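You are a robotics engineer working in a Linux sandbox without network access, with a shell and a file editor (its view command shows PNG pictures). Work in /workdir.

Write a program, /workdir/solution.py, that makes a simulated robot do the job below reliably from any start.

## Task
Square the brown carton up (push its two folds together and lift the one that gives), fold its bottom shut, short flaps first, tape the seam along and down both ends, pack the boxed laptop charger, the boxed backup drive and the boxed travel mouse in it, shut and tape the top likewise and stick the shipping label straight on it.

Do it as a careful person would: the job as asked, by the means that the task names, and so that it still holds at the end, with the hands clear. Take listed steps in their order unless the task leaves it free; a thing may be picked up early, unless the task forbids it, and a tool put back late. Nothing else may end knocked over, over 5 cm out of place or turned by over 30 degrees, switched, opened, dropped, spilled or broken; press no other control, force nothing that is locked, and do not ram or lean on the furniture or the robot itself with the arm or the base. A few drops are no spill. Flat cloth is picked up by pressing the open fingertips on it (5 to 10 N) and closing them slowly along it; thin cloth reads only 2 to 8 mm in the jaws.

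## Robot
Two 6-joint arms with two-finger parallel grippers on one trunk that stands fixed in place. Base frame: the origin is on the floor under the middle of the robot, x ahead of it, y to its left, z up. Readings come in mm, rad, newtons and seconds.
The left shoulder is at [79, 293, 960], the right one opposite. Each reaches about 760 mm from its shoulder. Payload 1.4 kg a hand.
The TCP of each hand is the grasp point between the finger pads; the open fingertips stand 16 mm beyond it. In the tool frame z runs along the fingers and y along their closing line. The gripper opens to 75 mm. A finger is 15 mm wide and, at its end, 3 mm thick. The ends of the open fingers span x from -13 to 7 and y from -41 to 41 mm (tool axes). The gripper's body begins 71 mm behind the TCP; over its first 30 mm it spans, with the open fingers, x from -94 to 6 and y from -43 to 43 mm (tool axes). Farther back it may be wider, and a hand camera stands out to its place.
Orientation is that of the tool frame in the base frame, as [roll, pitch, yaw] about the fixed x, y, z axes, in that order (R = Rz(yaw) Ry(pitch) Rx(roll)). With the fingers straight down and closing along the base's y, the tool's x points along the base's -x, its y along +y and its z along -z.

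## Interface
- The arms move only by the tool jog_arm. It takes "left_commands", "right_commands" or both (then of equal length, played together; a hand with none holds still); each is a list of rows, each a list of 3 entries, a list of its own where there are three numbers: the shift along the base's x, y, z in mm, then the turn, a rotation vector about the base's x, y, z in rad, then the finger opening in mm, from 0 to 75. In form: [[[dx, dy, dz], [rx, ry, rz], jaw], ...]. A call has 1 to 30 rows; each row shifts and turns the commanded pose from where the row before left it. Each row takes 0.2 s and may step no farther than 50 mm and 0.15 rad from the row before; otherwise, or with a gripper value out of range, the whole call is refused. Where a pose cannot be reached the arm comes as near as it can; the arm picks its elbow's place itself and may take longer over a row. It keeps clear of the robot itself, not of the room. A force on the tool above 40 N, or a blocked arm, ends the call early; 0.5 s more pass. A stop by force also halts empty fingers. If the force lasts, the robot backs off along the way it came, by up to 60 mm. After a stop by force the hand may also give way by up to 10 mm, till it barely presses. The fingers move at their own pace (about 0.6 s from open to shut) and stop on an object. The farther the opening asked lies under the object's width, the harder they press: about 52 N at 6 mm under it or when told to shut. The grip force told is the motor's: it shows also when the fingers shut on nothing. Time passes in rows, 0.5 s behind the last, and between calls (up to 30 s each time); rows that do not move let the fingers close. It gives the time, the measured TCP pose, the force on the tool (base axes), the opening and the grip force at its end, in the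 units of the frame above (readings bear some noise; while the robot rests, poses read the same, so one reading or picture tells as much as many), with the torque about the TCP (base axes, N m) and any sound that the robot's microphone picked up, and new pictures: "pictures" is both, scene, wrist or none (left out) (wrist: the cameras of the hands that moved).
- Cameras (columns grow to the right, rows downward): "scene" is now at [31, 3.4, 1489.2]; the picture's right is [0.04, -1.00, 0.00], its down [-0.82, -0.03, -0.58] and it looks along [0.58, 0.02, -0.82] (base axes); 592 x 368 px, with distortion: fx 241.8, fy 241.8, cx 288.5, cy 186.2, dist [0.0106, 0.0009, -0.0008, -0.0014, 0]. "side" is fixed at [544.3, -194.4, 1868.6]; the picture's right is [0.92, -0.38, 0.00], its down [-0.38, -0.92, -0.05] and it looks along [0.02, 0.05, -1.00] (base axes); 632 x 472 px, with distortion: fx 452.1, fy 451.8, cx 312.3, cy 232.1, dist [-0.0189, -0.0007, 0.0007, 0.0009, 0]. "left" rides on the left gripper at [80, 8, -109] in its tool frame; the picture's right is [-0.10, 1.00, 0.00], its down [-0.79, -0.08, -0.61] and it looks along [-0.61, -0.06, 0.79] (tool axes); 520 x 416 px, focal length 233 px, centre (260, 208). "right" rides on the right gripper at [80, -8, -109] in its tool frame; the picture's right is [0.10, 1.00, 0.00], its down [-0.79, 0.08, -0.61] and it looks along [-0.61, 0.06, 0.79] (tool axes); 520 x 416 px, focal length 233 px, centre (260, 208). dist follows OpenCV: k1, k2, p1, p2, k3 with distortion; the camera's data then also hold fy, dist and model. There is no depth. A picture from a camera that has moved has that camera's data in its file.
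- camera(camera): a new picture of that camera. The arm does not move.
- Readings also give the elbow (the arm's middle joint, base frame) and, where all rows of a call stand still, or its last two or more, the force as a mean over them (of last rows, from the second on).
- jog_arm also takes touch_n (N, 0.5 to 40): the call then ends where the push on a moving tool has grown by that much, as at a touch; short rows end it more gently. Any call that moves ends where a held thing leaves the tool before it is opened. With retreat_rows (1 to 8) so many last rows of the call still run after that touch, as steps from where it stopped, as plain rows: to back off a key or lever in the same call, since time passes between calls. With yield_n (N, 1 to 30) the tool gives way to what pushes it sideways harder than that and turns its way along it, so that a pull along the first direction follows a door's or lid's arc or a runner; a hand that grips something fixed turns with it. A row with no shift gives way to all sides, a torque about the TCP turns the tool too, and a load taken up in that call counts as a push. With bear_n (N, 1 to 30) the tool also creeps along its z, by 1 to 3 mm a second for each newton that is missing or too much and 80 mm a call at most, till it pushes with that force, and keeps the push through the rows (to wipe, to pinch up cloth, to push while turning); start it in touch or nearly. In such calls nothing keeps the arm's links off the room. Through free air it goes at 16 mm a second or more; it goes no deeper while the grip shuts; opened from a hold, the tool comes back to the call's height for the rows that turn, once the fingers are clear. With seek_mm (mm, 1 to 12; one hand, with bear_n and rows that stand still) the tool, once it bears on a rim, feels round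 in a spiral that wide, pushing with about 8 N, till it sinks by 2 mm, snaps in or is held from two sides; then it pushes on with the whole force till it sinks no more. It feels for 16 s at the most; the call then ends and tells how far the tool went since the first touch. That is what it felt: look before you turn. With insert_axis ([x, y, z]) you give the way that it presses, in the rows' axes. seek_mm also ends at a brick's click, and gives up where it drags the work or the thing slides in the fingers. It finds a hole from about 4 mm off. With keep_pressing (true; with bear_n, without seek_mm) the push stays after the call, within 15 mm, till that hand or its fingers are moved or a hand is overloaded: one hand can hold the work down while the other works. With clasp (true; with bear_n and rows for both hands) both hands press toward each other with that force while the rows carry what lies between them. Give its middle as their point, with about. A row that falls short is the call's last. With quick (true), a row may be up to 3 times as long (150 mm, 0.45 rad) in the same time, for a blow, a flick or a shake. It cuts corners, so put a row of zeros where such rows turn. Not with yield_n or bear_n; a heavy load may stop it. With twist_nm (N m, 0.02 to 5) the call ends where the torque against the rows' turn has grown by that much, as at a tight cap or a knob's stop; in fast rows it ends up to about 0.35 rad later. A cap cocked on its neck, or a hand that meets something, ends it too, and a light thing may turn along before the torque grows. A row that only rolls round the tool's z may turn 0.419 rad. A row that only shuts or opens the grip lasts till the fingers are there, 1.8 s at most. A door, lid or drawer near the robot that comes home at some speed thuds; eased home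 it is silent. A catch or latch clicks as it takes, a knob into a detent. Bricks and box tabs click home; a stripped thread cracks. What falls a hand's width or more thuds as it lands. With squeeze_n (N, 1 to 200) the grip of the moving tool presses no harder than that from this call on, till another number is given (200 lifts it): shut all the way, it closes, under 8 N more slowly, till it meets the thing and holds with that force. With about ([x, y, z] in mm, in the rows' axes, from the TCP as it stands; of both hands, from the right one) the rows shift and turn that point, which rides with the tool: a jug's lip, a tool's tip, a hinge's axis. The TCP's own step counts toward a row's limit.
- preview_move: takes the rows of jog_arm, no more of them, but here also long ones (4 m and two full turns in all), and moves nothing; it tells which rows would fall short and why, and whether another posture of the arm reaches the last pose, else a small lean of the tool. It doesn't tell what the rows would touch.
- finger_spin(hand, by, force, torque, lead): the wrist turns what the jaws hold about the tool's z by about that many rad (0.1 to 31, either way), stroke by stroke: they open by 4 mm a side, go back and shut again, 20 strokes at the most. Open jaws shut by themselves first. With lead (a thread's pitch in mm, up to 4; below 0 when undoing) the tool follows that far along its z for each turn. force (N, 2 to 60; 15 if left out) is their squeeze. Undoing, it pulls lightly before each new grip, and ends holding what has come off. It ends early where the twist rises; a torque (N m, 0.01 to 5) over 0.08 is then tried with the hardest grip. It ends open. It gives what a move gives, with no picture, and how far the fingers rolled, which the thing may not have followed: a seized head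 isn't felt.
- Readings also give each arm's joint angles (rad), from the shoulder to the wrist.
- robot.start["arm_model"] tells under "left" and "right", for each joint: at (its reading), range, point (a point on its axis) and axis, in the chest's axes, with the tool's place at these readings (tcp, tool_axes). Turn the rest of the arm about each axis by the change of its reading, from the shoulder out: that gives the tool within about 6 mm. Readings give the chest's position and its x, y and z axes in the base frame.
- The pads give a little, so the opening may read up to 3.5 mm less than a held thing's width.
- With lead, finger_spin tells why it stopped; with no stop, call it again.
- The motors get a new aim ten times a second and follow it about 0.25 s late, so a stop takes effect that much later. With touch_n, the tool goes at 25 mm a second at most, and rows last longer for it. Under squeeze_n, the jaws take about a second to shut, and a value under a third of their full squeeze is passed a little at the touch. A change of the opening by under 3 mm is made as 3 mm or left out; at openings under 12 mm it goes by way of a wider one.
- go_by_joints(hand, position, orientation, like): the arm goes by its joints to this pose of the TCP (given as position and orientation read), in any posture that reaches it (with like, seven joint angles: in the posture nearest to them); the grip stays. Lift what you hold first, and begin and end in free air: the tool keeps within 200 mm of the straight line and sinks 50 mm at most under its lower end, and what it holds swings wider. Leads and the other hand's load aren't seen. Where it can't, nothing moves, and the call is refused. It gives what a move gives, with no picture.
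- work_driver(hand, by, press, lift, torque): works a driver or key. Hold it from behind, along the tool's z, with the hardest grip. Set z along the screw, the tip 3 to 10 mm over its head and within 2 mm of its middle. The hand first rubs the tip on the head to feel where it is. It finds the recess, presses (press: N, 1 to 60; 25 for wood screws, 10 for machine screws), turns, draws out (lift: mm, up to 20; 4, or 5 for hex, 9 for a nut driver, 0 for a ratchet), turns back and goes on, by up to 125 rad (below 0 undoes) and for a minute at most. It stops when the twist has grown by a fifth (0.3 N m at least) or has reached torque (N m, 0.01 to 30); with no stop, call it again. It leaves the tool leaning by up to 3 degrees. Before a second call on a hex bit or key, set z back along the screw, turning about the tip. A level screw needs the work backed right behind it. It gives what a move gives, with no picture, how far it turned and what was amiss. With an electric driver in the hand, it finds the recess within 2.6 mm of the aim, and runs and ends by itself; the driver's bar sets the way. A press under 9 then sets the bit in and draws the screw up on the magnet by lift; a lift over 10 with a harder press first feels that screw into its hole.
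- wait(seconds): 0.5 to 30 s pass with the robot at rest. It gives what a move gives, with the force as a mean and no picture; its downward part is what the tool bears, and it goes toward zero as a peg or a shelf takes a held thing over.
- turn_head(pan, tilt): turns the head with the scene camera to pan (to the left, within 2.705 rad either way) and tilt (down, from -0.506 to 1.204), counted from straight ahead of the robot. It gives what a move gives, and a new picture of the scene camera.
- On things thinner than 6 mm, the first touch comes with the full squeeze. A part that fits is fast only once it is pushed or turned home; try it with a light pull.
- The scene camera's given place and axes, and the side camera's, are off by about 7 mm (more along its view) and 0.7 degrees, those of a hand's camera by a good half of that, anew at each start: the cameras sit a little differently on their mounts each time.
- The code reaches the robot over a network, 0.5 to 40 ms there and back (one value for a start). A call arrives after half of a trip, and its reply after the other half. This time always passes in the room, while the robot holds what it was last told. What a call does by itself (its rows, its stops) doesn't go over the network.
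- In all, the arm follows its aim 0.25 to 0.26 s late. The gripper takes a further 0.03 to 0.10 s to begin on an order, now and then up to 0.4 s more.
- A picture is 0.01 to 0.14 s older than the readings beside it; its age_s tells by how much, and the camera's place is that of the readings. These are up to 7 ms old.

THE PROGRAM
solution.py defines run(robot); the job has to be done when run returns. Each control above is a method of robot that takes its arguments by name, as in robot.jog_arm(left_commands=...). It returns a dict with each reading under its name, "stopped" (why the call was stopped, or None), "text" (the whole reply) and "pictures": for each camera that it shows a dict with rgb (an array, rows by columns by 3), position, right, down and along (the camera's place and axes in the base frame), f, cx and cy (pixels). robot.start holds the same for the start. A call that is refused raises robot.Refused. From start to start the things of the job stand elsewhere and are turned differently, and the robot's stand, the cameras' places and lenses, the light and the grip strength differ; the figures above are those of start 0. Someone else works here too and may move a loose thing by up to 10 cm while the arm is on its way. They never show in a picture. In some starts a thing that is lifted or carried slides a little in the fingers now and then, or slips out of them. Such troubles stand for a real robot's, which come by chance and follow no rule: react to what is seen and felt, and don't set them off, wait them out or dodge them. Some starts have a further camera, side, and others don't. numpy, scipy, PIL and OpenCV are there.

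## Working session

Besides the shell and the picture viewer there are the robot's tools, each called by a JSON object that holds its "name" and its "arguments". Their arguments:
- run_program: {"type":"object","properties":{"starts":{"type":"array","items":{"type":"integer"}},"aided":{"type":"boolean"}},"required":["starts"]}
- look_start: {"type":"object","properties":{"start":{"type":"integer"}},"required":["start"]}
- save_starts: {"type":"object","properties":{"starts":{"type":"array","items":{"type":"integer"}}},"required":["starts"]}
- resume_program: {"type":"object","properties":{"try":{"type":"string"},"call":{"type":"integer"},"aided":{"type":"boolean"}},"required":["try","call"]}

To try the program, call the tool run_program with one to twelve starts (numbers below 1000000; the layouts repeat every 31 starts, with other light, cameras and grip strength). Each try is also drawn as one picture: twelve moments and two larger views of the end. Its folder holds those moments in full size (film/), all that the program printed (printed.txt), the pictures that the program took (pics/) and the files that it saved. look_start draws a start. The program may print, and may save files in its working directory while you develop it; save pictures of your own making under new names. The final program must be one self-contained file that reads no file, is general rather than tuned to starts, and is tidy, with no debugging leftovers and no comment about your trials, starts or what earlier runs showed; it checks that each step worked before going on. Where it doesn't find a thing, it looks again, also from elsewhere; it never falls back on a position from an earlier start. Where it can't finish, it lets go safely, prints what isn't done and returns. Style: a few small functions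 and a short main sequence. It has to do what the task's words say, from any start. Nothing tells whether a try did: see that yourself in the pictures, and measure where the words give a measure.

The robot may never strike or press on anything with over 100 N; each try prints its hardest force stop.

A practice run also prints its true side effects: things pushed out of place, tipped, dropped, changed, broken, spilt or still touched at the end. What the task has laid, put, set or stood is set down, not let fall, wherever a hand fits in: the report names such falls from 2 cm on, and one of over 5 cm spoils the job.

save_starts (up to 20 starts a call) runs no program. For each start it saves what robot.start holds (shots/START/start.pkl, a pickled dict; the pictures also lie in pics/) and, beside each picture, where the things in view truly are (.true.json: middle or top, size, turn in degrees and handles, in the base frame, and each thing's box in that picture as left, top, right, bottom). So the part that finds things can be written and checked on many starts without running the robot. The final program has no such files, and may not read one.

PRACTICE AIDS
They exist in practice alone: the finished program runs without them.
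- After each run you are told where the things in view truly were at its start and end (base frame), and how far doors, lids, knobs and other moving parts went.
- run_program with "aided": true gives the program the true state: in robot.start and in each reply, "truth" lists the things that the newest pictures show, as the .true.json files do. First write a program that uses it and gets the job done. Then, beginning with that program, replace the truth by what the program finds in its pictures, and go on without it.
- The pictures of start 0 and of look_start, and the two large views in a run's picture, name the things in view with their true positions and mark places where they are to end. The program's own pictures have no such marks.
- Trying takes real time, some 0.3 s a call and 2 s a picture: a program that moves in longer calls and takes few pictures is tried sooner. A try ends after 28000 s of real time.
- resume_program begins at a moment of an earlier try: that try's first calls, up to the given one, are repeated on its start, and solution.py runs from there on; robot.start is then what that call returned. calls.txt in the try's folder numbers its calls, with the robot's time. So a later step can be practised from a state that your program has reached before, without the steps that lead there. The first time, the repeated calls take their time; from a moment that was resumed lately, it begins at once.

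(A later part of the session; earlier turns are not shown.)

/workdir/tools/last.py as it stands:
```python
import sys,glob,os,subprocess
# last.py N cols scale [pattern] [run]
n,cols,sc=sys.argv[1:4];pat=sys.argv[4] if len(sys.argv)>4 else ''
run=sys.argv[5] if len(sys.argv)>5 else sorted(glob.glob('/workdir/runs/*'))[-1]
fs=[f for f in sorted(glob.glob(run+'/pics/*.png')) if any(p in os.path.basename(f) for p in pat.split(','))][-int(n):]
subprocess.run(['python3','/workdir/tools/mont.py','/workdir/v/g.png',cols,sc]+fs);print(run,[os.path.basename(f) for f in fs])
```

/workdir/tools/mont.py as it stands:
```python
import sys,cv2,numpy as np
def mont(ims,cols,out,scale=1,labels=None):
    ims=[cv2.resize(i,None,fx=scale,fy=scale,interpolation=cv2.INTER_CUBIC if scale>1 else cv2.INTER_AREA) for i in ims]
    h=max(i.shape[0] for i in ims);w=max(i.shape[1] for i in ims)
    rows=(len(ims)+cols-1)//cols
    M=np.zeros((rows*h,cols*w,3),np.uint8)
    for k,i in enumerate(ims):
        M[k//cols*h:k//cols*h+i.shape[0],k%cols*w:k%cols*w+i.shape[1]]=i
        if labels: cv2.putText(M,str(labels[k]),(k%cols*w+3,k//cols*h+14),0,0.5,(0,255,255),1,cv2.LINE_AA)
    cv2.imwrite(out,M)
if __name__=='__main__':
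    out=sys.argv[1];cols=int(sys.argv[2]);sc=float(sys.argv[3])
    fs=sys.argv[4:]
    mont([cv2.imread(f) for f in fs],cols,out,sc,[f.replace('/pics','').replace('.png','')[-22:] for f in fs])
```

```bash
cd /workdir && tools/lg 200 | tail -n +14
```

```text
 19.8 l [449 5 741] e [-1 5 -1] [1 0 0] F [0 0 2] g0 
 19.8 r [449 -390 742] e [-1 -3 -1] [-1 0 1] F [2 0 0] g34 
 21.2 l [451 -11 745] e [1 -7 3] [-2 -1 -1] F [0 1 1] g0 
 21.2 r [448 -362 747] e [-2 10 3] [3 1 -1] F [-2 -1 0] g34 
 > [451, -112, 742] yaw -90 tilt 0 bbf=0 btf=0 fbf=0 ftf=0 lbf=0 ltf=0 lw=2 rbf=-0 
 22.3 r [449 -350 771] e [-1 16 5] [4 1 -1] F [1 -1 -2] g34 
 > 10 [451, -112, 742] yaw -90 tilt 0 bbf=0 btf=0 fbf=0 ftf=0 lbf=0 ltf=0 lw=2 rbf=-0 
 23.5 r [449 -338 794] e [-1 17 6] [4 1 -1] F [2 -1 -1] g34 
 > 20 [451, -113, 742] yaw -90 tilt 0 bbf=0 btf=0 fbf=0 ftf=0 lbf=0 ltf=0 lw=2 rbf=-0 
 24.7 r [450 -331 812] e [0 10 3] [3 1 -1] F [2 0 0] g34 
 > 30 [451, -113, 742] yaw -90 tilt 0 bbf=0 btf=0 fbf=0 ftf=0 lbf=0 ltf=0 lw=2 rbf=-0 
 26 r [448 -308 835] e [-2 8 2] [2 1 0] F [2 -1 0] g34 
 > 45 [451, -113, 742] yaw -90 tilt 0 bbf=0 btf=0 fbf=0 ftf=0 lbf=0 ltf=0 lw=2 rbf=-0 
 27.4 r [447 -283 856] e [-3 6 1] [2 1 0] F [1 0 0] g34 
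 > 60 [451, -113, 742] yaw -90 tilt 0 bbf=0 btf=0 fbf=0 ftf=0 lbf=0 ltf=0 lw=2 rbf=-0 
 28.8 r [447 -251 870] e [-3 6 2] [2 1 0] F [2 0 0] g34 
 > 75 [451, -113, 742] yaw -90 tilt 0 bbf=0 btf=0 fbf=0 ftf=0 lbf=0 ltf=0 lw=2 rbf=-0 
 30.1 r [453 -229 861] e [3 -5 -12] [-2 -1 1] F [2 0 0] g34 
 > 90 [451, -113, 742] yaw -90 tilt 0 bbf=0 btf=0 fbf=0 ftf=0 lbf=0 ltf=0 lw=2 rbf=-0 
 31.7 l [455 102 825] e [5 0 -5] [0 0 1] F [-1 1 0] g0 
 33 r [454 -204 854] e [4 -14 -15] [-4 -1 2] F [2 -1 0] g34 
 > 105 [451, -113, 742] yaw -90 tilt 0 bbf=0 btf=0 fbf=0 ftf=0 lbf=0 ltf=0 lw=2 rbf=-0 
 34.4 r [451 -167 846] e [1 -9 -10] [-2 -1 1] F [2 0 0] g34 
 > 120 [451, -113, 742] yaw -90 tilt 0 bbf=0 btf=0 fbf=0 ftf=0 lbf=0 ltf=0 lw=2 rbf=-0 
 35.7 r [450 -135 829] e [0 -6 -5] [-2 -1 1] F [-2 0 1] g34 
 > 136 [451, -113, 742] yaw -90 tilt 0 bbf=0 btf=0 fbf=0 ftf=0 lbf=0 ltf=0 lw=2 rbf=-0 
 37.1 r [454 -166 847] e [4 -8 -10] [-3 -1 0] F [2 0 -1] g34 
 > 120 [451, -113, 742] yaw -90 tilt 0 bbf=0 btf=0 fbf=0 ftf=0 lbf=0 ltf=0 lw=2 rbf=-0 
 38.5 r [453 -199 857] e [3 -9 -12] [-3 -1 0] F [0 0 -1] g34 
 > 105 [451, -113, 742] yaw -90 tilt 0 bbf=0 btf=0 fbf=0 ftf=0 lbf=0 ltf=0 lw=2 rbf=-0 
 39.8 r [452 -229 869] e [2 -5 -4] [-2 -1 0] F [-2 1 0] g34 
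 > 90 [451, -113, 742] yaw -90 tilt 0 bbf=0 btf=0 fbf=0 ftf=0 lbf=0 ltf=0 lw=2 rbf=-0 
 41.8 r [450 -284 913] e [0 0 0] [-1 0 0] F [-2 1 0] g34 
 > [451, -113, 742] yaw -90 tilt 0 bbf=0 btf=0 fbf=0 ftf=0 lbf=0 ltf=0 lw=2 rbf=-0 
 !! unreachable left [448. 48. 916.] [0.48, 0.69, 2.56, -1.63, 1.09, -1.63] 313
 47.6 l [452 34 883] e [1 3 -34] [3 8 1] F [0 0 1] g44 
 47.6 r [450 -260 916] e [-1 -3 -1] [-1 0 0] F [0 0 1] g0 
 !! unreachable left [448. 28. 856.] [0.54, 0.99, 2.43, -1.8, 1.14, -1.63] 283
 48.9 l [440 18 777] e [-11 8 -79] [9 16 0] F [0 1 1] g44 
 48.9 r [449 -240 859] e [-2 -4 3] [-1 0 0] F [-1 -1 1] g0 
 !! unreachable left [448. 13. 856.] [0.58, 0.99, 2.4, -1.77, 1.19, -1.63] 276
 50 l [442 1 784] e [-9 5 -72] [9 14 0] F [1 0 1] g44 
 50 r [451 -225 854] e [0 -3 -2] [-1 0 1] F [1 -1 0] g0 
 !! unreachable left [448. 13. 856.] [0.59, 0.99, 2.39, -1.77, 1.11, -1.63] 276
 51.2 l [433 -12 787] e [-18 -8 -70] [8 14 -4] F [0 1 0] g44 
 51.2 r [450 -210 863] e [-1 12 7] [4 1 -1] F [2 0 1] g0 
 > [451, -113, 742] yaw -90 tilt 0 bbf=0 btf=0 fbf=0 ftf=0 lbf=0 ltf=0 lw=2 rbf=-0 
 !! unreachable left [448. 13. 868.] [0.59, 0.93, 2.41, -1.74, 1.11, -1.63] 281
 52.1 l [433 -13 805] e [-18 -9 -63] [7 12 -4] F [0 0 0] g44 
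 52.1 r [452 -210 874] e [1 12 6] [4 1 -1] F [0 0 -2] g0 
 > [451, -113, 742] yaw -90 tilt 0 bbf=0 btf=0 fbf=0 ftf=0 lbf=0 ltf=0 lw=2 rbf=-0 
 !! unreachable left [449. 10. 876.] [0.6, 0.83, 2.43, -1.61, 1.12, -1.58] 285
 53.9 l [449 -33 916] e [-11 -15 10] [-2 -2 -5] F [0 1 -2] g44 
 53.9 r [470 -221 917] e [0 14 11] [4 1 -1] F [-1 1 -1] g0 
 > 0.25 [451, -113, 742] yaw -90 tilt 0 bbf=0 btf=0 fbf=0 ftf=0 lbf=0 ltf=0 lw=2 rbf=-0 
 !! unreachable right [488. -257. 933.] [-0.11, 1.03, 0.61, 1.73, 0.83, -0.25] 9
 55.6 l [465 -47 934] e [-3 -16 14] [-3 -3 -4] F [0 -1 -2] g44 
 55.6 r [524 -234 922] e [38 13 2] [4 -9 -1] F [0 1 0] g0 
 > 0.5 [451, -113, 742] yaw -90 tilt 0 bbf=0 btf=0 fbf=0 ftf=0 lbf=0 ltf=0 lw=2 rbf=-0 
 !! unreachable right [501. -269. 921.] [-0.12, 1.25, 0.24, 1.93, 0.85, -0.32] -8
 57.1 l [474 -59 928] e [3 -15 20] [-4 -4 -3] F [-2 2 0] g44 
 57.1 r [574 -251 897] e [74 7 -12] [2 -21 -1] F [0 -1 0] g0 
 > 0.75 [451, -113, 742] yaw -90 tilt 0 bbf=0 btf=0 fbf=0 ftf=0 lbf=0 ltf=0 lw=2 rbf=-0 
 !! unreachable right [508. -280. 886.] [-0.14, 1.32, 0.24, 1.9, 0.86, -0.4] -14
 58.7 l [476 -69 890] e [8 -13 17] [-3 -5 -2] F [-3 1 1] g44 
 58.7 r [571 -262 862] e [65 8 -12] [2 -20 -1] F [0 0 1] g0 
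 > 1 [451, -113, 742] yaw -90 tilt 0 bbf=0 btf=0 fbf=0 ftf=0 lbf=0 ltf=0 lw=2 rbf=-0 
 !! unreachable right [508. -280. 872.] [-0.14, 1.35, 0.24, 1.88, 0.86, -0.4] -11
 60.1 l [472 -69 874] e [3 -12 14] [-3 -3 -2] F [0 -1 1] g44 
 60.1 r [566 -262 848] e [60 8 -12] [2 -18 -1] F [-1 0 0] g0 
 > [451, -113, 742] yaw -90 tilt 0 bbf=0 btf=0 fbf=0 ftf=0 lbf=0 ltf=0 lw=2 rbf=-0 
 !! unreachable right [509. -284. 874.] [-0.15, 1.35, 0.24, 1.85, 0.94, -0.42] -13
 61.1 l [469 -55 862] e [1 -2 0] [-1 -1 -1] F [1 -2 -1] g44 
 61.1 r [563 -282 835] e [57 -8 -26] [-2 -17 0] F [0 0 -1] g0 
 !! unreachable right [515. -320. 874.] [-0.22, 1.35, 0.24, 1.89, 0.96, -0.5] -28
 62.3 l [466 -16 859] e [4 1 -2] [0 0 1] F [3 -1 -1] g44 
 62.3 r [565 -321 831] e [52 -11 -30] [-4 -20 -1] F [-1 0 -1] g0 
 > [451, -113, 742] yaw -90 tilt 0 bbf=0 btf=0 fbf=0 ftf=0 lbf=0 ltf=0 lw=2 rbf=-0 
```

```bash
cd /workdir; cat solution.py; cat tools/mv.py; cat tools/exp_sq.py
```

```text
import sys; sys.path.insert(0,'/workdir/tools')
from mv import *
from exp_sq import park,gunpose
def square(b):
    t=b.truth['brown carton'];u=yawR(t['yaw'])[:,0];C=np.array(t['centre'])*[1,1,0]+740*Z;a=np.cross(Z,u)
    A=C-107*u;P=C+107*u+2*Z
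    RL=frame(dirn(t['yaw'],57),-a)
    def V(th,f,out=0):
        th=rad(th);d=u*np.cos(th)+Z*np.sin(th);n=u*np.sin(th)-Z*np.cos(th)
        el=max(50,np.degrees(np.arccos(22*np.sin(th)/34))*(th>np.pi/2));R=frame(dirn(t['yaw']+180,el),-a)
        at=np.array([-3,17*np.sign(-R[2,1]),16]);k=min(22,2+np.degrees(th)/2)
        return T(P+(153-k)*d+2*n+out*u,R,34,f,at)
    s=V(1.5,0*Z,15)
    b.go(T(A-10*u+60*Z,RL,0),W(s.p+60*Z,s.R,34))
    b.go(T(A-8*u+2*Z,RL,0,-2*Z),W(s.p-3*Z,s.R,None,-1*Z,s.at),v=12,hold=1)
    s=V(1.5,0*Z,-14)
    b.go(T(A-2*u,RL,0,-2*Z),W(s.p-3*Z,s.R,None,-1*Z,s.at),v=5,hold=1);b.show()
    b.go(T(A-4*u+2*Z,RL,0,-3*Z+6*u),V(1.5,-6*u-2*Z,-4),v=5,hold=1);b.show()
    for th in(10,20,30,45,60,75,90):
        f=-7*u if th<30 else -3*u-(10*Z if th==90 else 0)
        b.go(right=V(th,f),v=10);b.show(th)
    b.go(left=T(A-110*u+90*Z,RL))
    for th,f in((105,10),(120,7),(136,7),(120,5),(105,5),(90,3)):
        b.go(right=V(th,-f*Z),v=10);b.show(th)
    b.go(right=b.up('right',60*u+40*Z),v=15,hold=2);b.show()
def tipup(b):
    t=b.truth['brown carton'];e=-yawR(t['yaw'])[:,0];f=np.cross(e,Z);c=np.array(t['centre'])*[1,1,0]+818.5*Z
    c1=np.array([450,-190,861.5]);turn=105-np.degrees(np.arctan2(e[1],e[0]));lam=rad(33);l=rv(e*rad(33))@f
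    RL=frame(-e*np.cos(lam)+l*np.sin(lam),l);RR=frame(e*.72+f*.42-Z*.55,-f)
    def hands(s,F,out=0,up=0,dz=0):
        a=s*np.pi/2;Q=yawR(turn*s);M=Q@rv(e*a);m=c+s*(c1-c);m[2]=740+78.5*np.cos(a)+121.5*np.sin(a)+up
        p=m+M@(22*Z)+dz*Z;E=Q@e
        return T(p+(108.5+out)*E,M@RL,44,-F*E,(-7,0,16)),T(p-(108.5+out)*E,Q@RR,0,F*E)
    b.go(*hands(0,0,35,dz=60));b.go(*hands(0,0,15),v=20);b.go(*hands(0,0,0),v=6);b.go(*hands(0,7),v=6,hold=1);b.show()
    b.go(*hands(0,7,up=12),v=6);b.show()
    for s in(.25,.5,.75,1): b.go(*hands(s,7,up=12),v=15,w=.08);b.show(s)
    b.go(*hands(1,7,up=-2),v=5,hold=1);b.show()
    b.go(*hands(1,0,4),v=5);b.go(*hands(1,0,40),v=12);b.show();b.cam('scene')
    b.mem['c']=c1
def run(robot):
    b=Mv(robot);b.off={'left':rad([1.15,-.8,1.06,-2.58,1.63,3.36]),'right':rad([-.27,.64,-.06,-2.22,-1.39,-.12])}
    park(b);square(b);tipup(b)

if __name__=='__main__':
    tr=[dict(name='brown carton',centre=[450,-115,742],yaw=-90)]
    dry(lambda b:(square(b),tipup(b)),tr)
import sys,pickle,glob,os
sys.path.insert(0,'/workdir/tools')
from dev import *
from collections import namedtuple
KP=np.array([330,400,280,14,12,10.])*1000
X,Y=np.eye(3)[:2]
rad=np.radians
def yawR(a): return rv([0,0,rad(a)])
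class W:
    "waypoint: p,R of TCP; f = force the hand exerts at tool point at"
    def __init__(s,p,R,jaw=None,f=(0,0,0),at=(0,0,16)): s.p=np.array(p,float);s.R=R;s.jaw=jaw;s.f=np.array(f,float);s.at=np.array(at,float)
def T(p,R,jaw=None,f=(0,0,0),at=(0,0,16)): return W(np.array(p,float)-R@at,R,jaw,f,at)
class Mv:
    def __init__(s,robot):
        s.robot=robot;s.r=robot.start;s.H=('left','right');s.mem={};s.off={h:np.zeros(6) for h in s.H};s.load={h:(0,np.zeros(3)) for h in s.H}
        s.cmd={h:s.read(h) for h in s.H};s.aim={h:W(*s.read(h),75) for h in s.H};s.truth={};s.jaw={h:75. for h in s.H}
        if s.r['time']>0:
            for f in sorted(glob.glob('/workdir/runs/*/st_%.1f.pkl'%s.r['time']))[::-1]:
                d=pickle.load(open(f,'rb'))
                if all(np.abs(np.array(d['r'][h+'_position'])-s.r[h+'_position']).max()<.3 for h in s.H): d.pop('r');s.__dict__.update(d);break
            else: print('NO STATE')
        s.note(s.r)
    def save(s):
        d={k:v for k,v in s.__dict__.items() if k not in('robot','r')};d['r']={h+'_position':s.r[h+'_position'] for h in s.H}
        pickle.dump(d,open('st_%.1f.pkl'%s.r['time'],'wb'))
    def read(s,h): return np.array(s.r[h+'_position']),Rot.from_euler('xyz',s.r[h+'_orientation']).as_matrix()
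    def q(s,h): return np.delete(s.r[h+'_joint angles'],2)
    def pose(s,h): P,R,_=fk(h,s.q(h)+s.off[h]);return P[-1],R
    def note(s,r):
        for t in r.get('truth',[]) or []: s.truth[t['name']]=t
    def command(s,h,w):
        q,m=ik(h,w.p,w.R);P,R,A=fk(h,q)
        tq=np.cross(w.p+w.R@w.at-P[:6],w.f)+np.cross(w.p+w.R@s.load[h][1]-P[:6],Z*s.load[h][0])
        q=q-s.off[h]+(A*tq).sum(1)/KP
        k=min(m/2,np.degrees(min((q-LO).min(),(HI-q).min())))
        if k<(s.bad[0] if s.bad else 5): s.bad=(round(k),h,w.p.round(),q.round(2).tolist(),round(m))
        P,R,_=fk(h,np.clip(q,LO,HI));return P[-1],R
    def go(s,left=None,right=None,v=30,w=.11,hold=0,pic='none',tag='',**kw):
        ws={h:(x if isinstance(x,list) else [x]) for h,x in(('left',left),('right',right)) if x is not None};rows={h:[] for h in ws};s.bad=None
        for pt in zip(*ws.values()):
            d={h:(b.p-s.aim[h].p,rvec(b.R@s.aim[h].R.T),b) for h,b in zip(ws,pt)}
            n=int(max(max(np.linalg.norm(a)/v,np.linalg.norm(b)/w,np.linalg.norm(c.f-s.aim[h].f)/4) for h,(a,b,c) in d.items())-1e-6)+1
            for h,(dp,dr,b) in d.items():
                a=s.aim[h]
                if b.jaw is not None: s.jaw[h]=float(b.jaw)
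                for t in np.arange(1,n+1)/n:
                    p,R=s.command(h,W(a.p+t*dp,rv(t*dr)@a.R,None,a.f+t*(b.f-a.f),b.at));e=p-s.cmd[h][0];r=rvec(R@s.cmd[h][1].T)
                    k=min(1,49/(np.linalg.norm(e)+1e-9),.148/(np.linalg.norm(r)+1e-9))
                    rows[h].append([(k*e).tolist(),(k*r).tolist(),s.jaw[h]]);s.cmd[h]=(s.cmd[h][0]+k*e,rv(k*r)@s.cmd[h][1])
                s.aim[h]=b
        for h in ws: rows[h]+=[[[0,0,0],[0,0,0],s.jaw[h]]]*hold
        N=len(rows[h])
        if s.bad: log('  !! margin',*s.bad)
        for i in range(0,N,30):
            r=s.r=s.robot.jog_arm(**{h+'_commands':rows[h][i:i+30] for h in ws},pictures=pic if i+30>=N else 'none',**kw);s.note(r)
            short='out of reach' in r['text']
            if r['stopped'] or short: break
        extra=[l[:110] for l in r['text'].split('\n') if not l.startswith(('time','left_','right_','chest','head')) and "joints allow" not in l and "stops so far" not in l]
        for h in ws:
            p,R=s.pose(h);a=s.aim[h];F=np.array(r.get(h+'_mean force',r[h+'_contact_force']))
            log(tag,'%.1f'%r['time'],h[0],(p+R@a.at).round().astype(int),'e',(p+R@a.at-a.p-a.R@a.at).round().astype(int),np.degrees(rvec(R@a.R.T)).round().astype(int),'F',F.round().astype(int),'g%.0f'%r[h+'_finger_gap'],(r["stopped"] or "")[:75],extra or '')
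            if r['stopped'] or short: s.cmd[h]=s.read(h);s.aim[h]=W(p,R)
            else:
                with open('q.txt','a') as f: print(int(h=='left'),*ik(h,*s.cmd[h])[0],*s.q(h),*F,*r[h+'_ft_torque'],hold,file=f)
        s.save();return r
    def one(s,h,x,**kw): return s.go(**{h:x},**kw)
    def by(s,h,d,jaw=None,f=(0,0,0),**kw): a=s.aim[h];return s.one(h,W(a.p+d,a.R,jaw,f,a.at),**kw)
    def up(s,h,d,jaw=None,f=(0,0,0)): a=s.aim[h];return W(a.p+d,a.R,jaw,f,a.at)
    def cam(s,*cs):
        for c in cs: r=s.robot.camera(camera=c);s.note(r)
        s.save();return r['pictures'][c]
    def show(s,tag='',c='side'):
        for n in [n for n in s.truth if 'brown' in n]: s.truth[n]['old']=1
        s.cam(c);t=s.truth['brown carton']
        log('   >',tag,t['centre'],'yaw',t['yaw'],'tilt',t.get('tilt'),'old'*('old' in t),' '.join('%s=%s'%(''.join(w[0] for w in n.split()[2:]),t['now']) for n,t in sorted(s.truth.items()) if 'now' in t and 'old' not in t and 'back wall' not in n and 'right wall' not in n and abs(t['now'])>1.5),[n for n in s.truth if 'tape' in n and n!='red tape gun'] or '')
def aimed(h,z,line=None,cam=None):
    "tool along z; fingers closing along line (camera towards cam if given, else the side that keeps the last joint nearest its middle)"
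    if line is None: return frame(z,cam)
    Rs=[frame(z,k*np.cross(line,z)) for k in(1,-1)]
    return max(Rs,key=lambda R:R[:,0]@cam)
def dirn(heading,elev): return yawR(heading)@np.array([np.cos(rad(elev)),0,-np.sin(rad(elev))])
ROLLER=np.array([103,-60,0.]);GRIP=np.array([-106,-26.5,0])

class Fake:
    def __init__(s,truth=()):
        s.p={'left':np.array([330,150,950.]),'right':np.array([330,-400,950.])};s.R={h:D for h in s.p};s.t=0;s.truth=list(truth);s.start=s.rep()
    def rep(s):
        r=dict(time=s.t,stopped=None,text='',truth=s.truth,pictures=dict(side=0,scene=0,left=0,right=0))
        for h in s.p: r.update({h+'_position':s.p[h],h+'_orientation':Rot.from_matrix(s.R[h]).as_euler('xyz'),h+'_joint angles':np.insert(ik(h,s.p[h],s.R[h])[0],2,0),h+'_contact_force':[0,0,0],h+'_ft_torque':[0,0,0],h+'_finger_gap':0})
        return r
    def jog_arm(s,**k):
        for h in s.p:
            for d,w,j in k.get(h+'_commands',[]): s.p[h]=s.p[h]+d;s.R[h]=rv(w)@s.R[h]
        s.t+=1;return s.rep()
    def camera(s,**k): return s.rep()
    def wait(s,**k): return s.rep()
def dry(fn,truth=(),**mem):
    os.chdir('/tmp');open('log.txt','w');b=Mv(Fake(truth));b.save=lambda:0;b.show=lambda *a,**k:0;b.mem.update(mem);fn(b)
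    L=open('log.txt').read().split('\n');print('\n'.join(l+' '+L[i+1][:12] for i,l in enumerate(L) if '!!' in l) or 'dry ok')
import sys; sys.path.insert(0,'/workdir/tools')
from mv import *
def gunpose(b):
    g=b.truth['red tape gun'];G=yawR(g['yaw']);return np.array(g['centre'])+G@[38.5,9.5,0],G
def park(b):
    b.go(W([330,150,950],D),W([330,-480,920],ori(0,10)),hold=1,pic='both')
    O,G=gunpose(b);H=O+G@GRIP;R=G@ori(0,10)
    b.go(right=W(H-R@[0,0,70],R,55));b.go(right=W(H,R),v=15,hold=1);b.by('right',0,0,hold=3)
    b.load['right']=(4.5,R.T@G@[90,20,0])
    G2=yawR(35);H2=np.array([350,-640,769.]);R2=G2@ori(0,10)
    b.go(right=[W(H+35*Z,R),W(H2+35*Z,R2)],v=20);b.go(right=W(H2,R2),v=10);b.load['right']=(0,np.zeros(3));b.by('right',0,hold=2);b.by('right',0,55,hold=3)
    b.by('right',70*Z,pic='wrist');log(b.truth['red tape gun'])
def square(b):
    t=b.truth['brown carton'];u=yawR(t['yaw'])[:,0];C=np.array(t['centre'])*[1,1,0]+740*Z;a=np.cross(Z,u)
    A=C-107*u;P=C+107*u+2*Z
    RL=frame(dirn(t['yaw'],57),-a)
    def V(th,f,out=0):
        th=rad(th);d=u*np.cos(th)+Z*np.sin(th);n=u*np.sin(th)-Z*np.cos(th)
        el=max(50,np.degrees(np.arccos(22*np.sin(th)/34))*(th>np.pi/2));R=frame(dirn(t['yaw']+180,el),-a)
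        at=np.array([-3,17*np.sign(-R[2,1]),16]);k=min(22,2+np.degrees(th)/2)
        return T(P+(153-k)*d+2*n+out*u,R,34,f,at)
    s=V(1.5,0*Z,15)
    b.go(T(A-10*u+60*Z,RL,0),W(s.p+60*Z,s.R,34))
    b.go(T(A-6*u,RL,0,-6*Z),W(s.p,s.R,None,-1*Z,s.at),v=12,hold=1);b.show()
    b.go(T(A-2*u,RL,0,-8*Z+5*u),V(1.5,-5*u-Z),v=5,hold=1);b.show()
    for th in(10,20,30,45,60,75,90):
        f=-8*u if th<30 else -5*u-(8*Z if th==90 else 0)
        b.go(right=V(th,f),v=10);b.show(th)
    b.go(left=T(A-110*u+90*Z,RL));b.show()
    b.go(left=W([330,150,950],D))
    for th in(105,120,130,140):
        b.go(right=V(th,-12*Z-2*u),v=10);b.show(th)
    b.go(right=[V(th,-6*Z) for th in(125,110,95)],v=15);b.show()
    b.go(right=b.up('right',60*u+40*Z),v=15);b.show()
    b.go(right=W([330,-400,950],D),hold=2);b.show()
def run(robot):
    b=Mv(robot);park(b);square(b)
```

```bash
cd /workdir; cat tools/kin.py tools/dev.py; ls runs | tail -5
```

```text
import numpy as np
from scipy.spatial.transform import Rotation as Rot
LO=np.array([-2.583,-1.536,0.035,-1.536,0.035,-2.059]);HI=np.array([3.019,2.059,3.054,1.536,3.107,2.059])
def rv(v): return Rot.from_rotvec(v).as_matrix()
def fk(h,q):
    s=1 if h=='left' else -1
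    P=np.array([[0,0,0],[20,0,0],[20,0,264],[265,0,324],[339,0,324],[374.3,0,324],[505.3,0,280.]])+[60,300*s,960]
    A=np.array([[0,0,-s],[0,1,0],[0,1,0],[0,1,0],[0,0,s],[-s,0,0.]])
    R=np.array([[0,0,1],[0,1,0],[-1,0,0.]])
    d=np.array(q)-[0,0,np.pi/2,0,np.pi/2,0]
    for j in range(6):
        r=rv(A[j]*d[j]);P[j+1:]=P[j]+(P[j+1:]-P[j])@r.T;A[j+1:]=A[j+1:]@r.T;R=r@R
    return P,R,A
def ik(h,p,R):
    s=1 if h=='left' else -1
    W=np.array(p)-166.3*R[:,2]-44*R[:,0]-[60,300*s,960]
    a=np.arctan2(W[1],W[0]);Q=rv([0,0,-a])@R;z=Q[:,2]
    pit=np.arctan2(-z[2],z[0]);yaw=np.arcsin(np.clip(z[1],-1,1))
    if pit<-2: pit+=2*np.pi
    r=np.hypot(W[0],W[1])-20-74*np.cos(pit);e=W[2]+74*np.sin(pit)
    L1,L2=264,np.hypot(245,60);D=np.hypot(r,e)
    c=(D*D+L1*L1-L2*L2)/(2*D*L1)
    over=max(0,D-L1-L2)
    q2=np.arctan2(r,e)-np.arccos(np.clip(c,-1,1))
    f=np.arctan2(-(e-L1*np.cos(q2)),r-L1*np.sin(q2))+np.arctan2(60,245)
    M=(rv([0,pit,0])@rv([0,0,yaw])).T@Q
    roll=np.arctan2(M[2,1],M[1,1])
    q=np.array([-s*a,q2,f-q2+np.pi/2,pit-f,np.pi/2+s*yaw,-s*roll])
    return q,516.2-D
def margin(h,p,R):
    q,m=ik(h,p,R)
    return min(np.min(q-LO),np.min(HI-q)),m
if __name__=='__main__':
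    import pickle
    for s in [0,20]:
        st=pickle.load(open(f'/workdir/shots/{s}/start.pkl','rb'))
        for h in ['left','right']:
            R=Rot.from_euler('xyz',st[h+'_orientation']).as_matrix()
            q,m=ik(h,st[h+'_position'],R);print(q.round(3),m,st[h+'_joint angles'],fk(h,q)[0][-1],st[h+'_position'])
import sys
sys.path.insert(0,'/workdir/tools')
import numpy as np, cv2
from scipy.spatial.transform import Rotation as Rot
from kin import *
np.set_printoptions(precision=1,suppress=True,linewidth=170)
D=np.diag([-1.,1,-1])
def log(*a):
    with open('log.txt','a') as f: print(*a,file=f)
def rvec(R): return Rot.from_matrix(R).as_rotvec()
def unit(v): v=np.array(v,float); return v/np.linalg.norm(v)
def frame(z,x):
    z=unit(z);x=np.array(x,float);x=unit(x-z*(x@z));return np.column_stack([x,np.cross(z,x),z])
def ori(yaw,tilt=0,roll=0):
    "tool pointing down, tilted outward by tilt towards heading yaw, then rolled about own z (degrees)"
    y,t,r=np.radians([yaw,tilt,roll])
    return rv([0,0,y])@rv([0,-t,0])@D@rv([0,0,r])
class Bot:
    def __init__(s,robot):
        s.robot=robot;s.r=robot.start;s.cmd={h:s.pose(h) for h in('left','right')};s.jaw={h:(float(np.clip(s.r[h+'_finger_gap'],0,75)) if s.r[h+'_gripper_force']<5 else 0.) for h in s.cmd}
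        s.truth={t['name']:t for t in s.r.get('truth',[])}
    def pose(s,h): return np.array(s.r[h+'_position']),Rot.from_euler('xyz',s.r[h+'_orientation']).as_matrix()
    def note(s,r):
        s.r=r
        for t in r.get('truth',[]) or []: s.truth[t['name']]=t
    def path(s,pts,v=30,w=0.12,hold=0,pic='none',tag='',**kw):
        "pts: list of dict hand->(p,R,jaw) waypoints"
        hs=sorted({h for p in pts for h in p});rows={h:[] for h in hs};cur={h:s.cmd[h] for h in hs}
        for pt in pts:
            d={}
            for h in hs:
                p,R,j=(tuple(pt.get(h,()))+(None,)*3)[:3]
                p=cur[h][0] if p is None else np.array(p,float);R=cur[h][1] if R is None else R
                if j is not None: s.jaw[h]=float(j)
                d[h]=(p-cur[h][0],rvec(R@cur[h][1].T));cur[h]=(p,R)
                m=margin(h,p,R)
                if m[0]<0 or m[1]<0: log('  !! unreachable',h,p,ik(h,p,R)[0].round(2).tolist(),round(m[1]))
            n=int(max(max(np.linalg.norm(a)/v,np.linalg.norm(b)/w) for a,b in d.values())-1e-6)+1
            for h in hs: rows[h]+=[[(d[h][0]/n).tolist(),(d[h][1]/n).tolist(),s.jaw[h]]]*n
        for h in hs: rows[h]+=[[[0,0,0],[0,0,0],s.jaw[h]]]*hold
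        N=len(rows[hs[0]])
        for i in range(0,N,30):
            r=s.robot.jog_arm(**{h+'_commands':rows[h][i:i+30] for h in hs},pictures=pic if i+30>=N else 'none',**kw)
            s.note(r)
            short='out of reach' in r['text']
            if r['stopped'] or short: break
        extra=[l for l in r['text'].split('\n') if not l.startswith(('time','left_','right_','chest','head')) and 'joints allow' not in l]
        for h in hs:
            p,R=s.pose(h)
            log(tag,'t%.1f'%r['time'],h[0],p,'err',p-cur[h][0],np.degrees(rvec(R@cur[h][1].T)),'F',np.array(r.get(h+'_mean force',r[h+'_contact_force'])),'g',r[h+'_finger_gap'],r['stopped'] or '',extra or '')
            s.cmd[h]=(p,R) if r['stopped'] or short else cur[h]
            if not(r['stopped'] or short):
                with open('q.txt','a') as f: print(int(h=='left'),*ik(h,*cur[h])[0],*np.delete(r[h+'_joint angles'],2),*r.get(h+'_mean force',r[h+'_contact_force']),*r[h+'_ft_torque'],hold,file=f)
        return r
    def go(s,h,p=None,R=None,jaw=None,**kw): return s.path([{h:(p,R,jaw)}],**kw)
    def by(s,h,d,**kw): return s.go(h,s.cmd[h][0]+d,**kw)
    def grip(s,h,jaw,**kw): return s.go(h,jaw=jaw,hold=3,**kw)
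    def cam(s,c):
        r=s.robot.camera(camera=c)
        for t in r.get('truth',[]) or []: s.truth[t['name']]=t
        return r['pictures'][c]
    def carton(s):
        for n,t in sorted(s.truth.items()):
            if 'brown' in n: log('   ',n[13:],t.get('centre',t.get('top')),t.get('now',t.get('yaw')),t.get('tilt',''),t.get('pivot',''),t.get('axis',''))
def lookpose(h,target,dist,heading,elev,roll=0):
    "camera at dist from target, looking along heading, elev below the horizon; target 20 deg off the tool axis"
    R=ori(heading,90-elev-20,roll)
    d=R@np.array([-np.sin(0.35),0,np.cos(0.35)])
    return np.array(target)-dist*d-R@np.array([80,0,-109.]),R
def tip(p,R): return np.array(p,float)-R@[0,0,16]
Z=np.array([0,0,1.])
012_start1
013_start1
014_start1
015_start1
016_start1
```

{"name": "run_program", "arguments": {"starts": [1], "aided": true}}

```text
start 1: the program ran to its end; ended at 65 s after 65 calls; force stops 0; side effects: none; picture: runs/017_start1/film.png
truly, at the start (base frame, mm): brown carton middle [450.0, -115.0, 742.0], turned -90.0 degrees; boxed laptop charger middle [350.0, 186.0, 757.0], turned 62.0 degrees; brown carton inside top [410.0, -115.0, 818.0], turned -90.0 degrees; boxed backup drive middle [489.0, 132.0, 752.0], turned -122.0 degrees; boxed travel mouse middle [402.0, 323.0, 758.0], turned 32.0 degrees; shipping label middle [614.0, 120.0, 815.0], turned -90.0 degrees; brown carton left bottom flap middle [370.0, -85.0, 748.0], turned to 0.0 degrees (shut 90.0, open 0.0); brown carton front bottom flap middle [366.0, -115.0, 742.0], turned to 0.0 degrees (shut 90.0, open 0.0); brown carton left wall middle [450.0, -85.0, 748.0], turned to 2.0 degrees (shut 90.0, open 0.0); brown carton back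 bottom flap middle [366.0, -265.0, 751.0], turned to 0.0 degrees (shut 90.0, open 0.0); brown carton back wall middle [450.0, -265.0, 751.0], turned to 178.0 degrees (shut 90.0, open 0.0); brown carton left top flap middle [530.0, -85.0, 748.0], turned to 0.0 degrees (shut 90.0, open 0.0); brown carton front top flap middle [534.0, -115.0, 742.0], turned to 0.0 degrees (shut 90.0, open 0.0); brown carton back top flap middle [534.0, -265.0, 751.0], turned to 0.0 degrees (shut 90.0, open 0.0); label feeder middle [640.0, 120.0, 777.0], turned -90.0 degrees
truly, at the end (base frame, mm): brown carton middle [458.0, -21.0, 742.0], turned -89.0 degrees; boxed laptop charger middle [350.0, 218.0, 757.0], turned 60.0 degrees; brown carton inside top [419.0, -22.0, 818.0], turned -89.0 degrees; boxed backup drive middle [495.0, 214.0, 752.0], turned -133.0 degrees; boxed travel mouse middle [402.0, 323.0, 758.0], turned 32.0 degrees; shipping label middle [614.0, 120.0, 815.0], turned -90.0 degrees; brown carton left wall middle [458.0, 9.0, 748.0], turned to 2.0 degrees (shut 90.0, open 0.0); brown carton left bottom flap middle [378.0, 8.0, 748.0], turned to 0.3 degrees (shut 90.0, open 0.0); brown carton front bottom flap middle [374.0, -22.0, 742.0], turned to 0.0 degrees (shut 90.0, open 0.0); brown carton left top flap middle [538.0, 11.0, 748.0], turned to 0.3 degrees (shut 90.0, open 0.0); brown carton front top flap middle [542.0, -20.0, 742.0], turned to 0.1 degrees (shut 90.0, open 0.0); brown carton back wall middle [461.0, -171.0, 751.0], turned to 178.0 degrees (shut 90.0, open 0.0); brown carton back bottom flap middle [377.0, -172.0, 751.0], turned to 0.2 degrees (shut 90.0, open 0.0); brown carton right wall middle [461.0, -201.0, 744.0], turned to 2.0 degrees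 (shut 90.0, open 0.0); brown carton right top flap middle [541.0, -200.0, 744.0], turned to 0.1 degrees (shut 90.0, open 0.0); brown carton back top flap middle [544.0, -169.0, 751.0], turned to 0.1 degrees (shut 90.0, open 0.0)
truly, parts that move: brown carton left bottom flap turns from 90 (shut) to 0 (open) degrees: 0 at the start, 0 to 0.3 on the way, 0.3 at the end; brown carton front bottom flap turns from 90 (shut) to 0 (open) degrees: 0 at the start, 0 to 0.2 on the way, 0 at the end; brown carton left wall turns from 90 (shut) to 0 (open) degrees: 2 at the start, 2 to 2 on the way, 2 at the end; brown carton back bottom flap turns from 90 (shut) to 0 (open) degrees: 0 at the start, 0 to 0.2 on the way, 0.2 at the end; brown carton back wall turns from 90 (shut) to 0 (open) degrees: 178 at the start, 178 to 178 on the way, 178 at the end; brown carton left top flap turns from 90 (shut) to 0 (open) degrees: 0 at the start, 0 to 0.3 on the way, 0.3 at the end; brown carton front top flap turns from 90 (shut) to 0 (open) degrees: 0 at the start, 0 to 0.1 on the way, 0.1 at the end; brown carton back top flap turns from 90 (shut) to 0 (open) degrees: 0 at the start, 0 to 0.1 on the way, 0.1 at the end
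```

```bash
cd /workdir; tools/lg 60 150 | tail -n +10; python3 tools/last.py 12 4 0.55 side
```

```text
 > 75 [452, -97, 795] yaw -90 tilt 31 lw=2 
 32.3 r [445 -247 868] e [-5 -23 -5] [-4 0 1] F [2 -23 18] g36 
 > 90 [451, -90, 797] yaw -90 tilt 32 lw=2 
 33.8 l [454 67 800] e [4 -35 -30] [0 0 1] F [1 -1 0] g0 stopped in row 4 (right hand): the held thing left the tool; the commanded ['stopped in
 35.1 r [448 -196 861] e [-2 -6 -8] [-1 0 1] F [3 0 2] g35 
 > 105 [449, -30, 794] yaw -89 tilt 30 lw=2 
 36.5 r [445 -154 860] e [-5 4 3] [3 1 1] F [1 -2 4] g35 
 > 120 [446, 13, 794] yaw -89 tilt 30 lw=2 
 38.4 r [446 -106 853] e [-4 23 18] [10 1 2] F [-2 -5 10] g36 
 > 136 [445, 64, 792] yaw -88 tilt 29 lw=2 
 39.8 r [451 -149 860] e [1 9 4] [3 0 0] F [1 2 1] g35 
 > 120 [455, 21, 793] yaw -90 tilt 30 lw=2 
 41.3 r [451 -193 866] e [1 -3 -3] [-1 -1 0] F [-1 1 1] g34 stopped in row 4 (right hand): the held thing left the tool; the commanded ['stoppe
 > 105 [456, -17, 793] yaw -90 tilt 29 lw=2 
 42.6 r [453 -231 868] e [3 -7 -5] [-3 -1 0] F [-3 0 0] g34 
 > 90 [457, -19, 785] yaw -90 tilt 24 lw=2 
 !! margin 4 right [447. -281. 936.] [-0.2, 0.74, 1.12, 1.47, 0.91, -0.26] 49
 44.6 r [450 -286 913] e [0 -2 0] [-1 0 0] F [-2 1 0] g34 
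 > [458, -21, 742] yaw -89 tilt 0 lw=2 
 49.6 l [454 126 895] e [-1 3 -6] [0 2 2] F [-1 1 0] g44 
 49.6 r [457 -165 898] e [-3 -1 -2] [0 1 0] F [2 -1 1] g0 
 50.9 l [451 103 835] e [-5 0 -5] [0 1 0] F [-1 0 1] g44 
 50.9 r [456 -143 841] e [-4 2 1] [0 1 1] F [0 0 0] g0 
 52.1 l [454 88 840] e [-2 0 -1] [0 0 0] F [0 2 2] g44 
 52.1 r [457 -130 841] e [-3 0 1] [0 0 1] F [0 -1 0] g0 
 53.3 l [446 76 845] e [-10 -12 5] [-1 0 -4] F [0 1 1] g44 
 53.3 r [452 -121 847] e [-8 9 7] [3 1 2] F [-2 0 0] g0 
 > [458, -21, 742] yaw -89 tilt 0 lw=2 
 54.3 l [448 75 862] e [-8 -13 10] [-2 -2 -4] F [0 0 0] g44 
 54.3 r [454 -120 858] e [-6 9 6] [3 0 2] F [0 0 -1] g0 
 > [458, -21, 742] yaw -89 tilt 0 lw=2 
 56 l [453 31 905] e [-3 -15 14] [-3 -3 -4] F [0 1 -1] g44 
 56 r [467 -160 900] e [-6 11 8] [3 1 1] F [-1 1 0] g0 
 > 0.25 [458, -21, 742] yaw -89 tilt 0 lw=2 
 57.5 l [458 -9 926] e [4 -13 17] [-3 -5 -3] F [-1 0 0] g44 
 57.5 r [479 -200 917] e [-5 10 8] [3 1 1] F [-2 0 0] g0 
 > 0.5 [458, -21, 742] yaw -89 tilt 0 lw=2 
 59.1 l [458 -47 917] e [8 -10 14] [-3 -5 -2] F [-2 1 0] g44 
 59.1 r [488 -239 912] e [-5 11 10] [3 2 0] F [-2 1 0] g0 
 > 0.75 [458, -21, 742] yaw -89 tilt 0 lw=2 
 60.8 l [450 -85 881] e [7 -5 8] [-1 -4 -1] F [-2 1 0] g44 
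 60.8 r [494 -277 885] e [-5 13 12] [4 2 0] F [-2 1 0] g0 
 > 1 [458, -21, 742] yaw -89 tilt 0 lw=2 
 62.1 l [450 -86 869] e [6 -6 9] [-2 -3 -1] F [0 0 0] g44 
 62.1 r [491 -277 872] e [-8 12 13] [4 3 0] F [0 1 1] g0 
 > [458, -21, 742] yaw -89 tilt 0 lw=2 
 63.3 l [443 -76 860] e [1 0 -1] [0 0 0] F [0 0 -2] g44 
 63.3 r [500 -292 865] e [-1 1 4] [1 1 0] F [-1 2 -1] g0 
 64.5 l [435 -41 859] e [2 0 -3] [1 0 1] F [1 -1 -1] g44 
 64.5 r [513 -327 863] e [4 0 2] [0 -1 -1] F [-2 1 1] g0 
 > [458, -21, 742] yaw -89 tilt 0 lw=2 
/workdir/runs/017_start1 ['044_side.png', '046_side.png', '048_side.png', '050_side.png', '056_side.png', '058_side.png', '061_side.png', '063_side.png', '065_side.png', '067_side.png', '070_side.png', '073_side.png']
```

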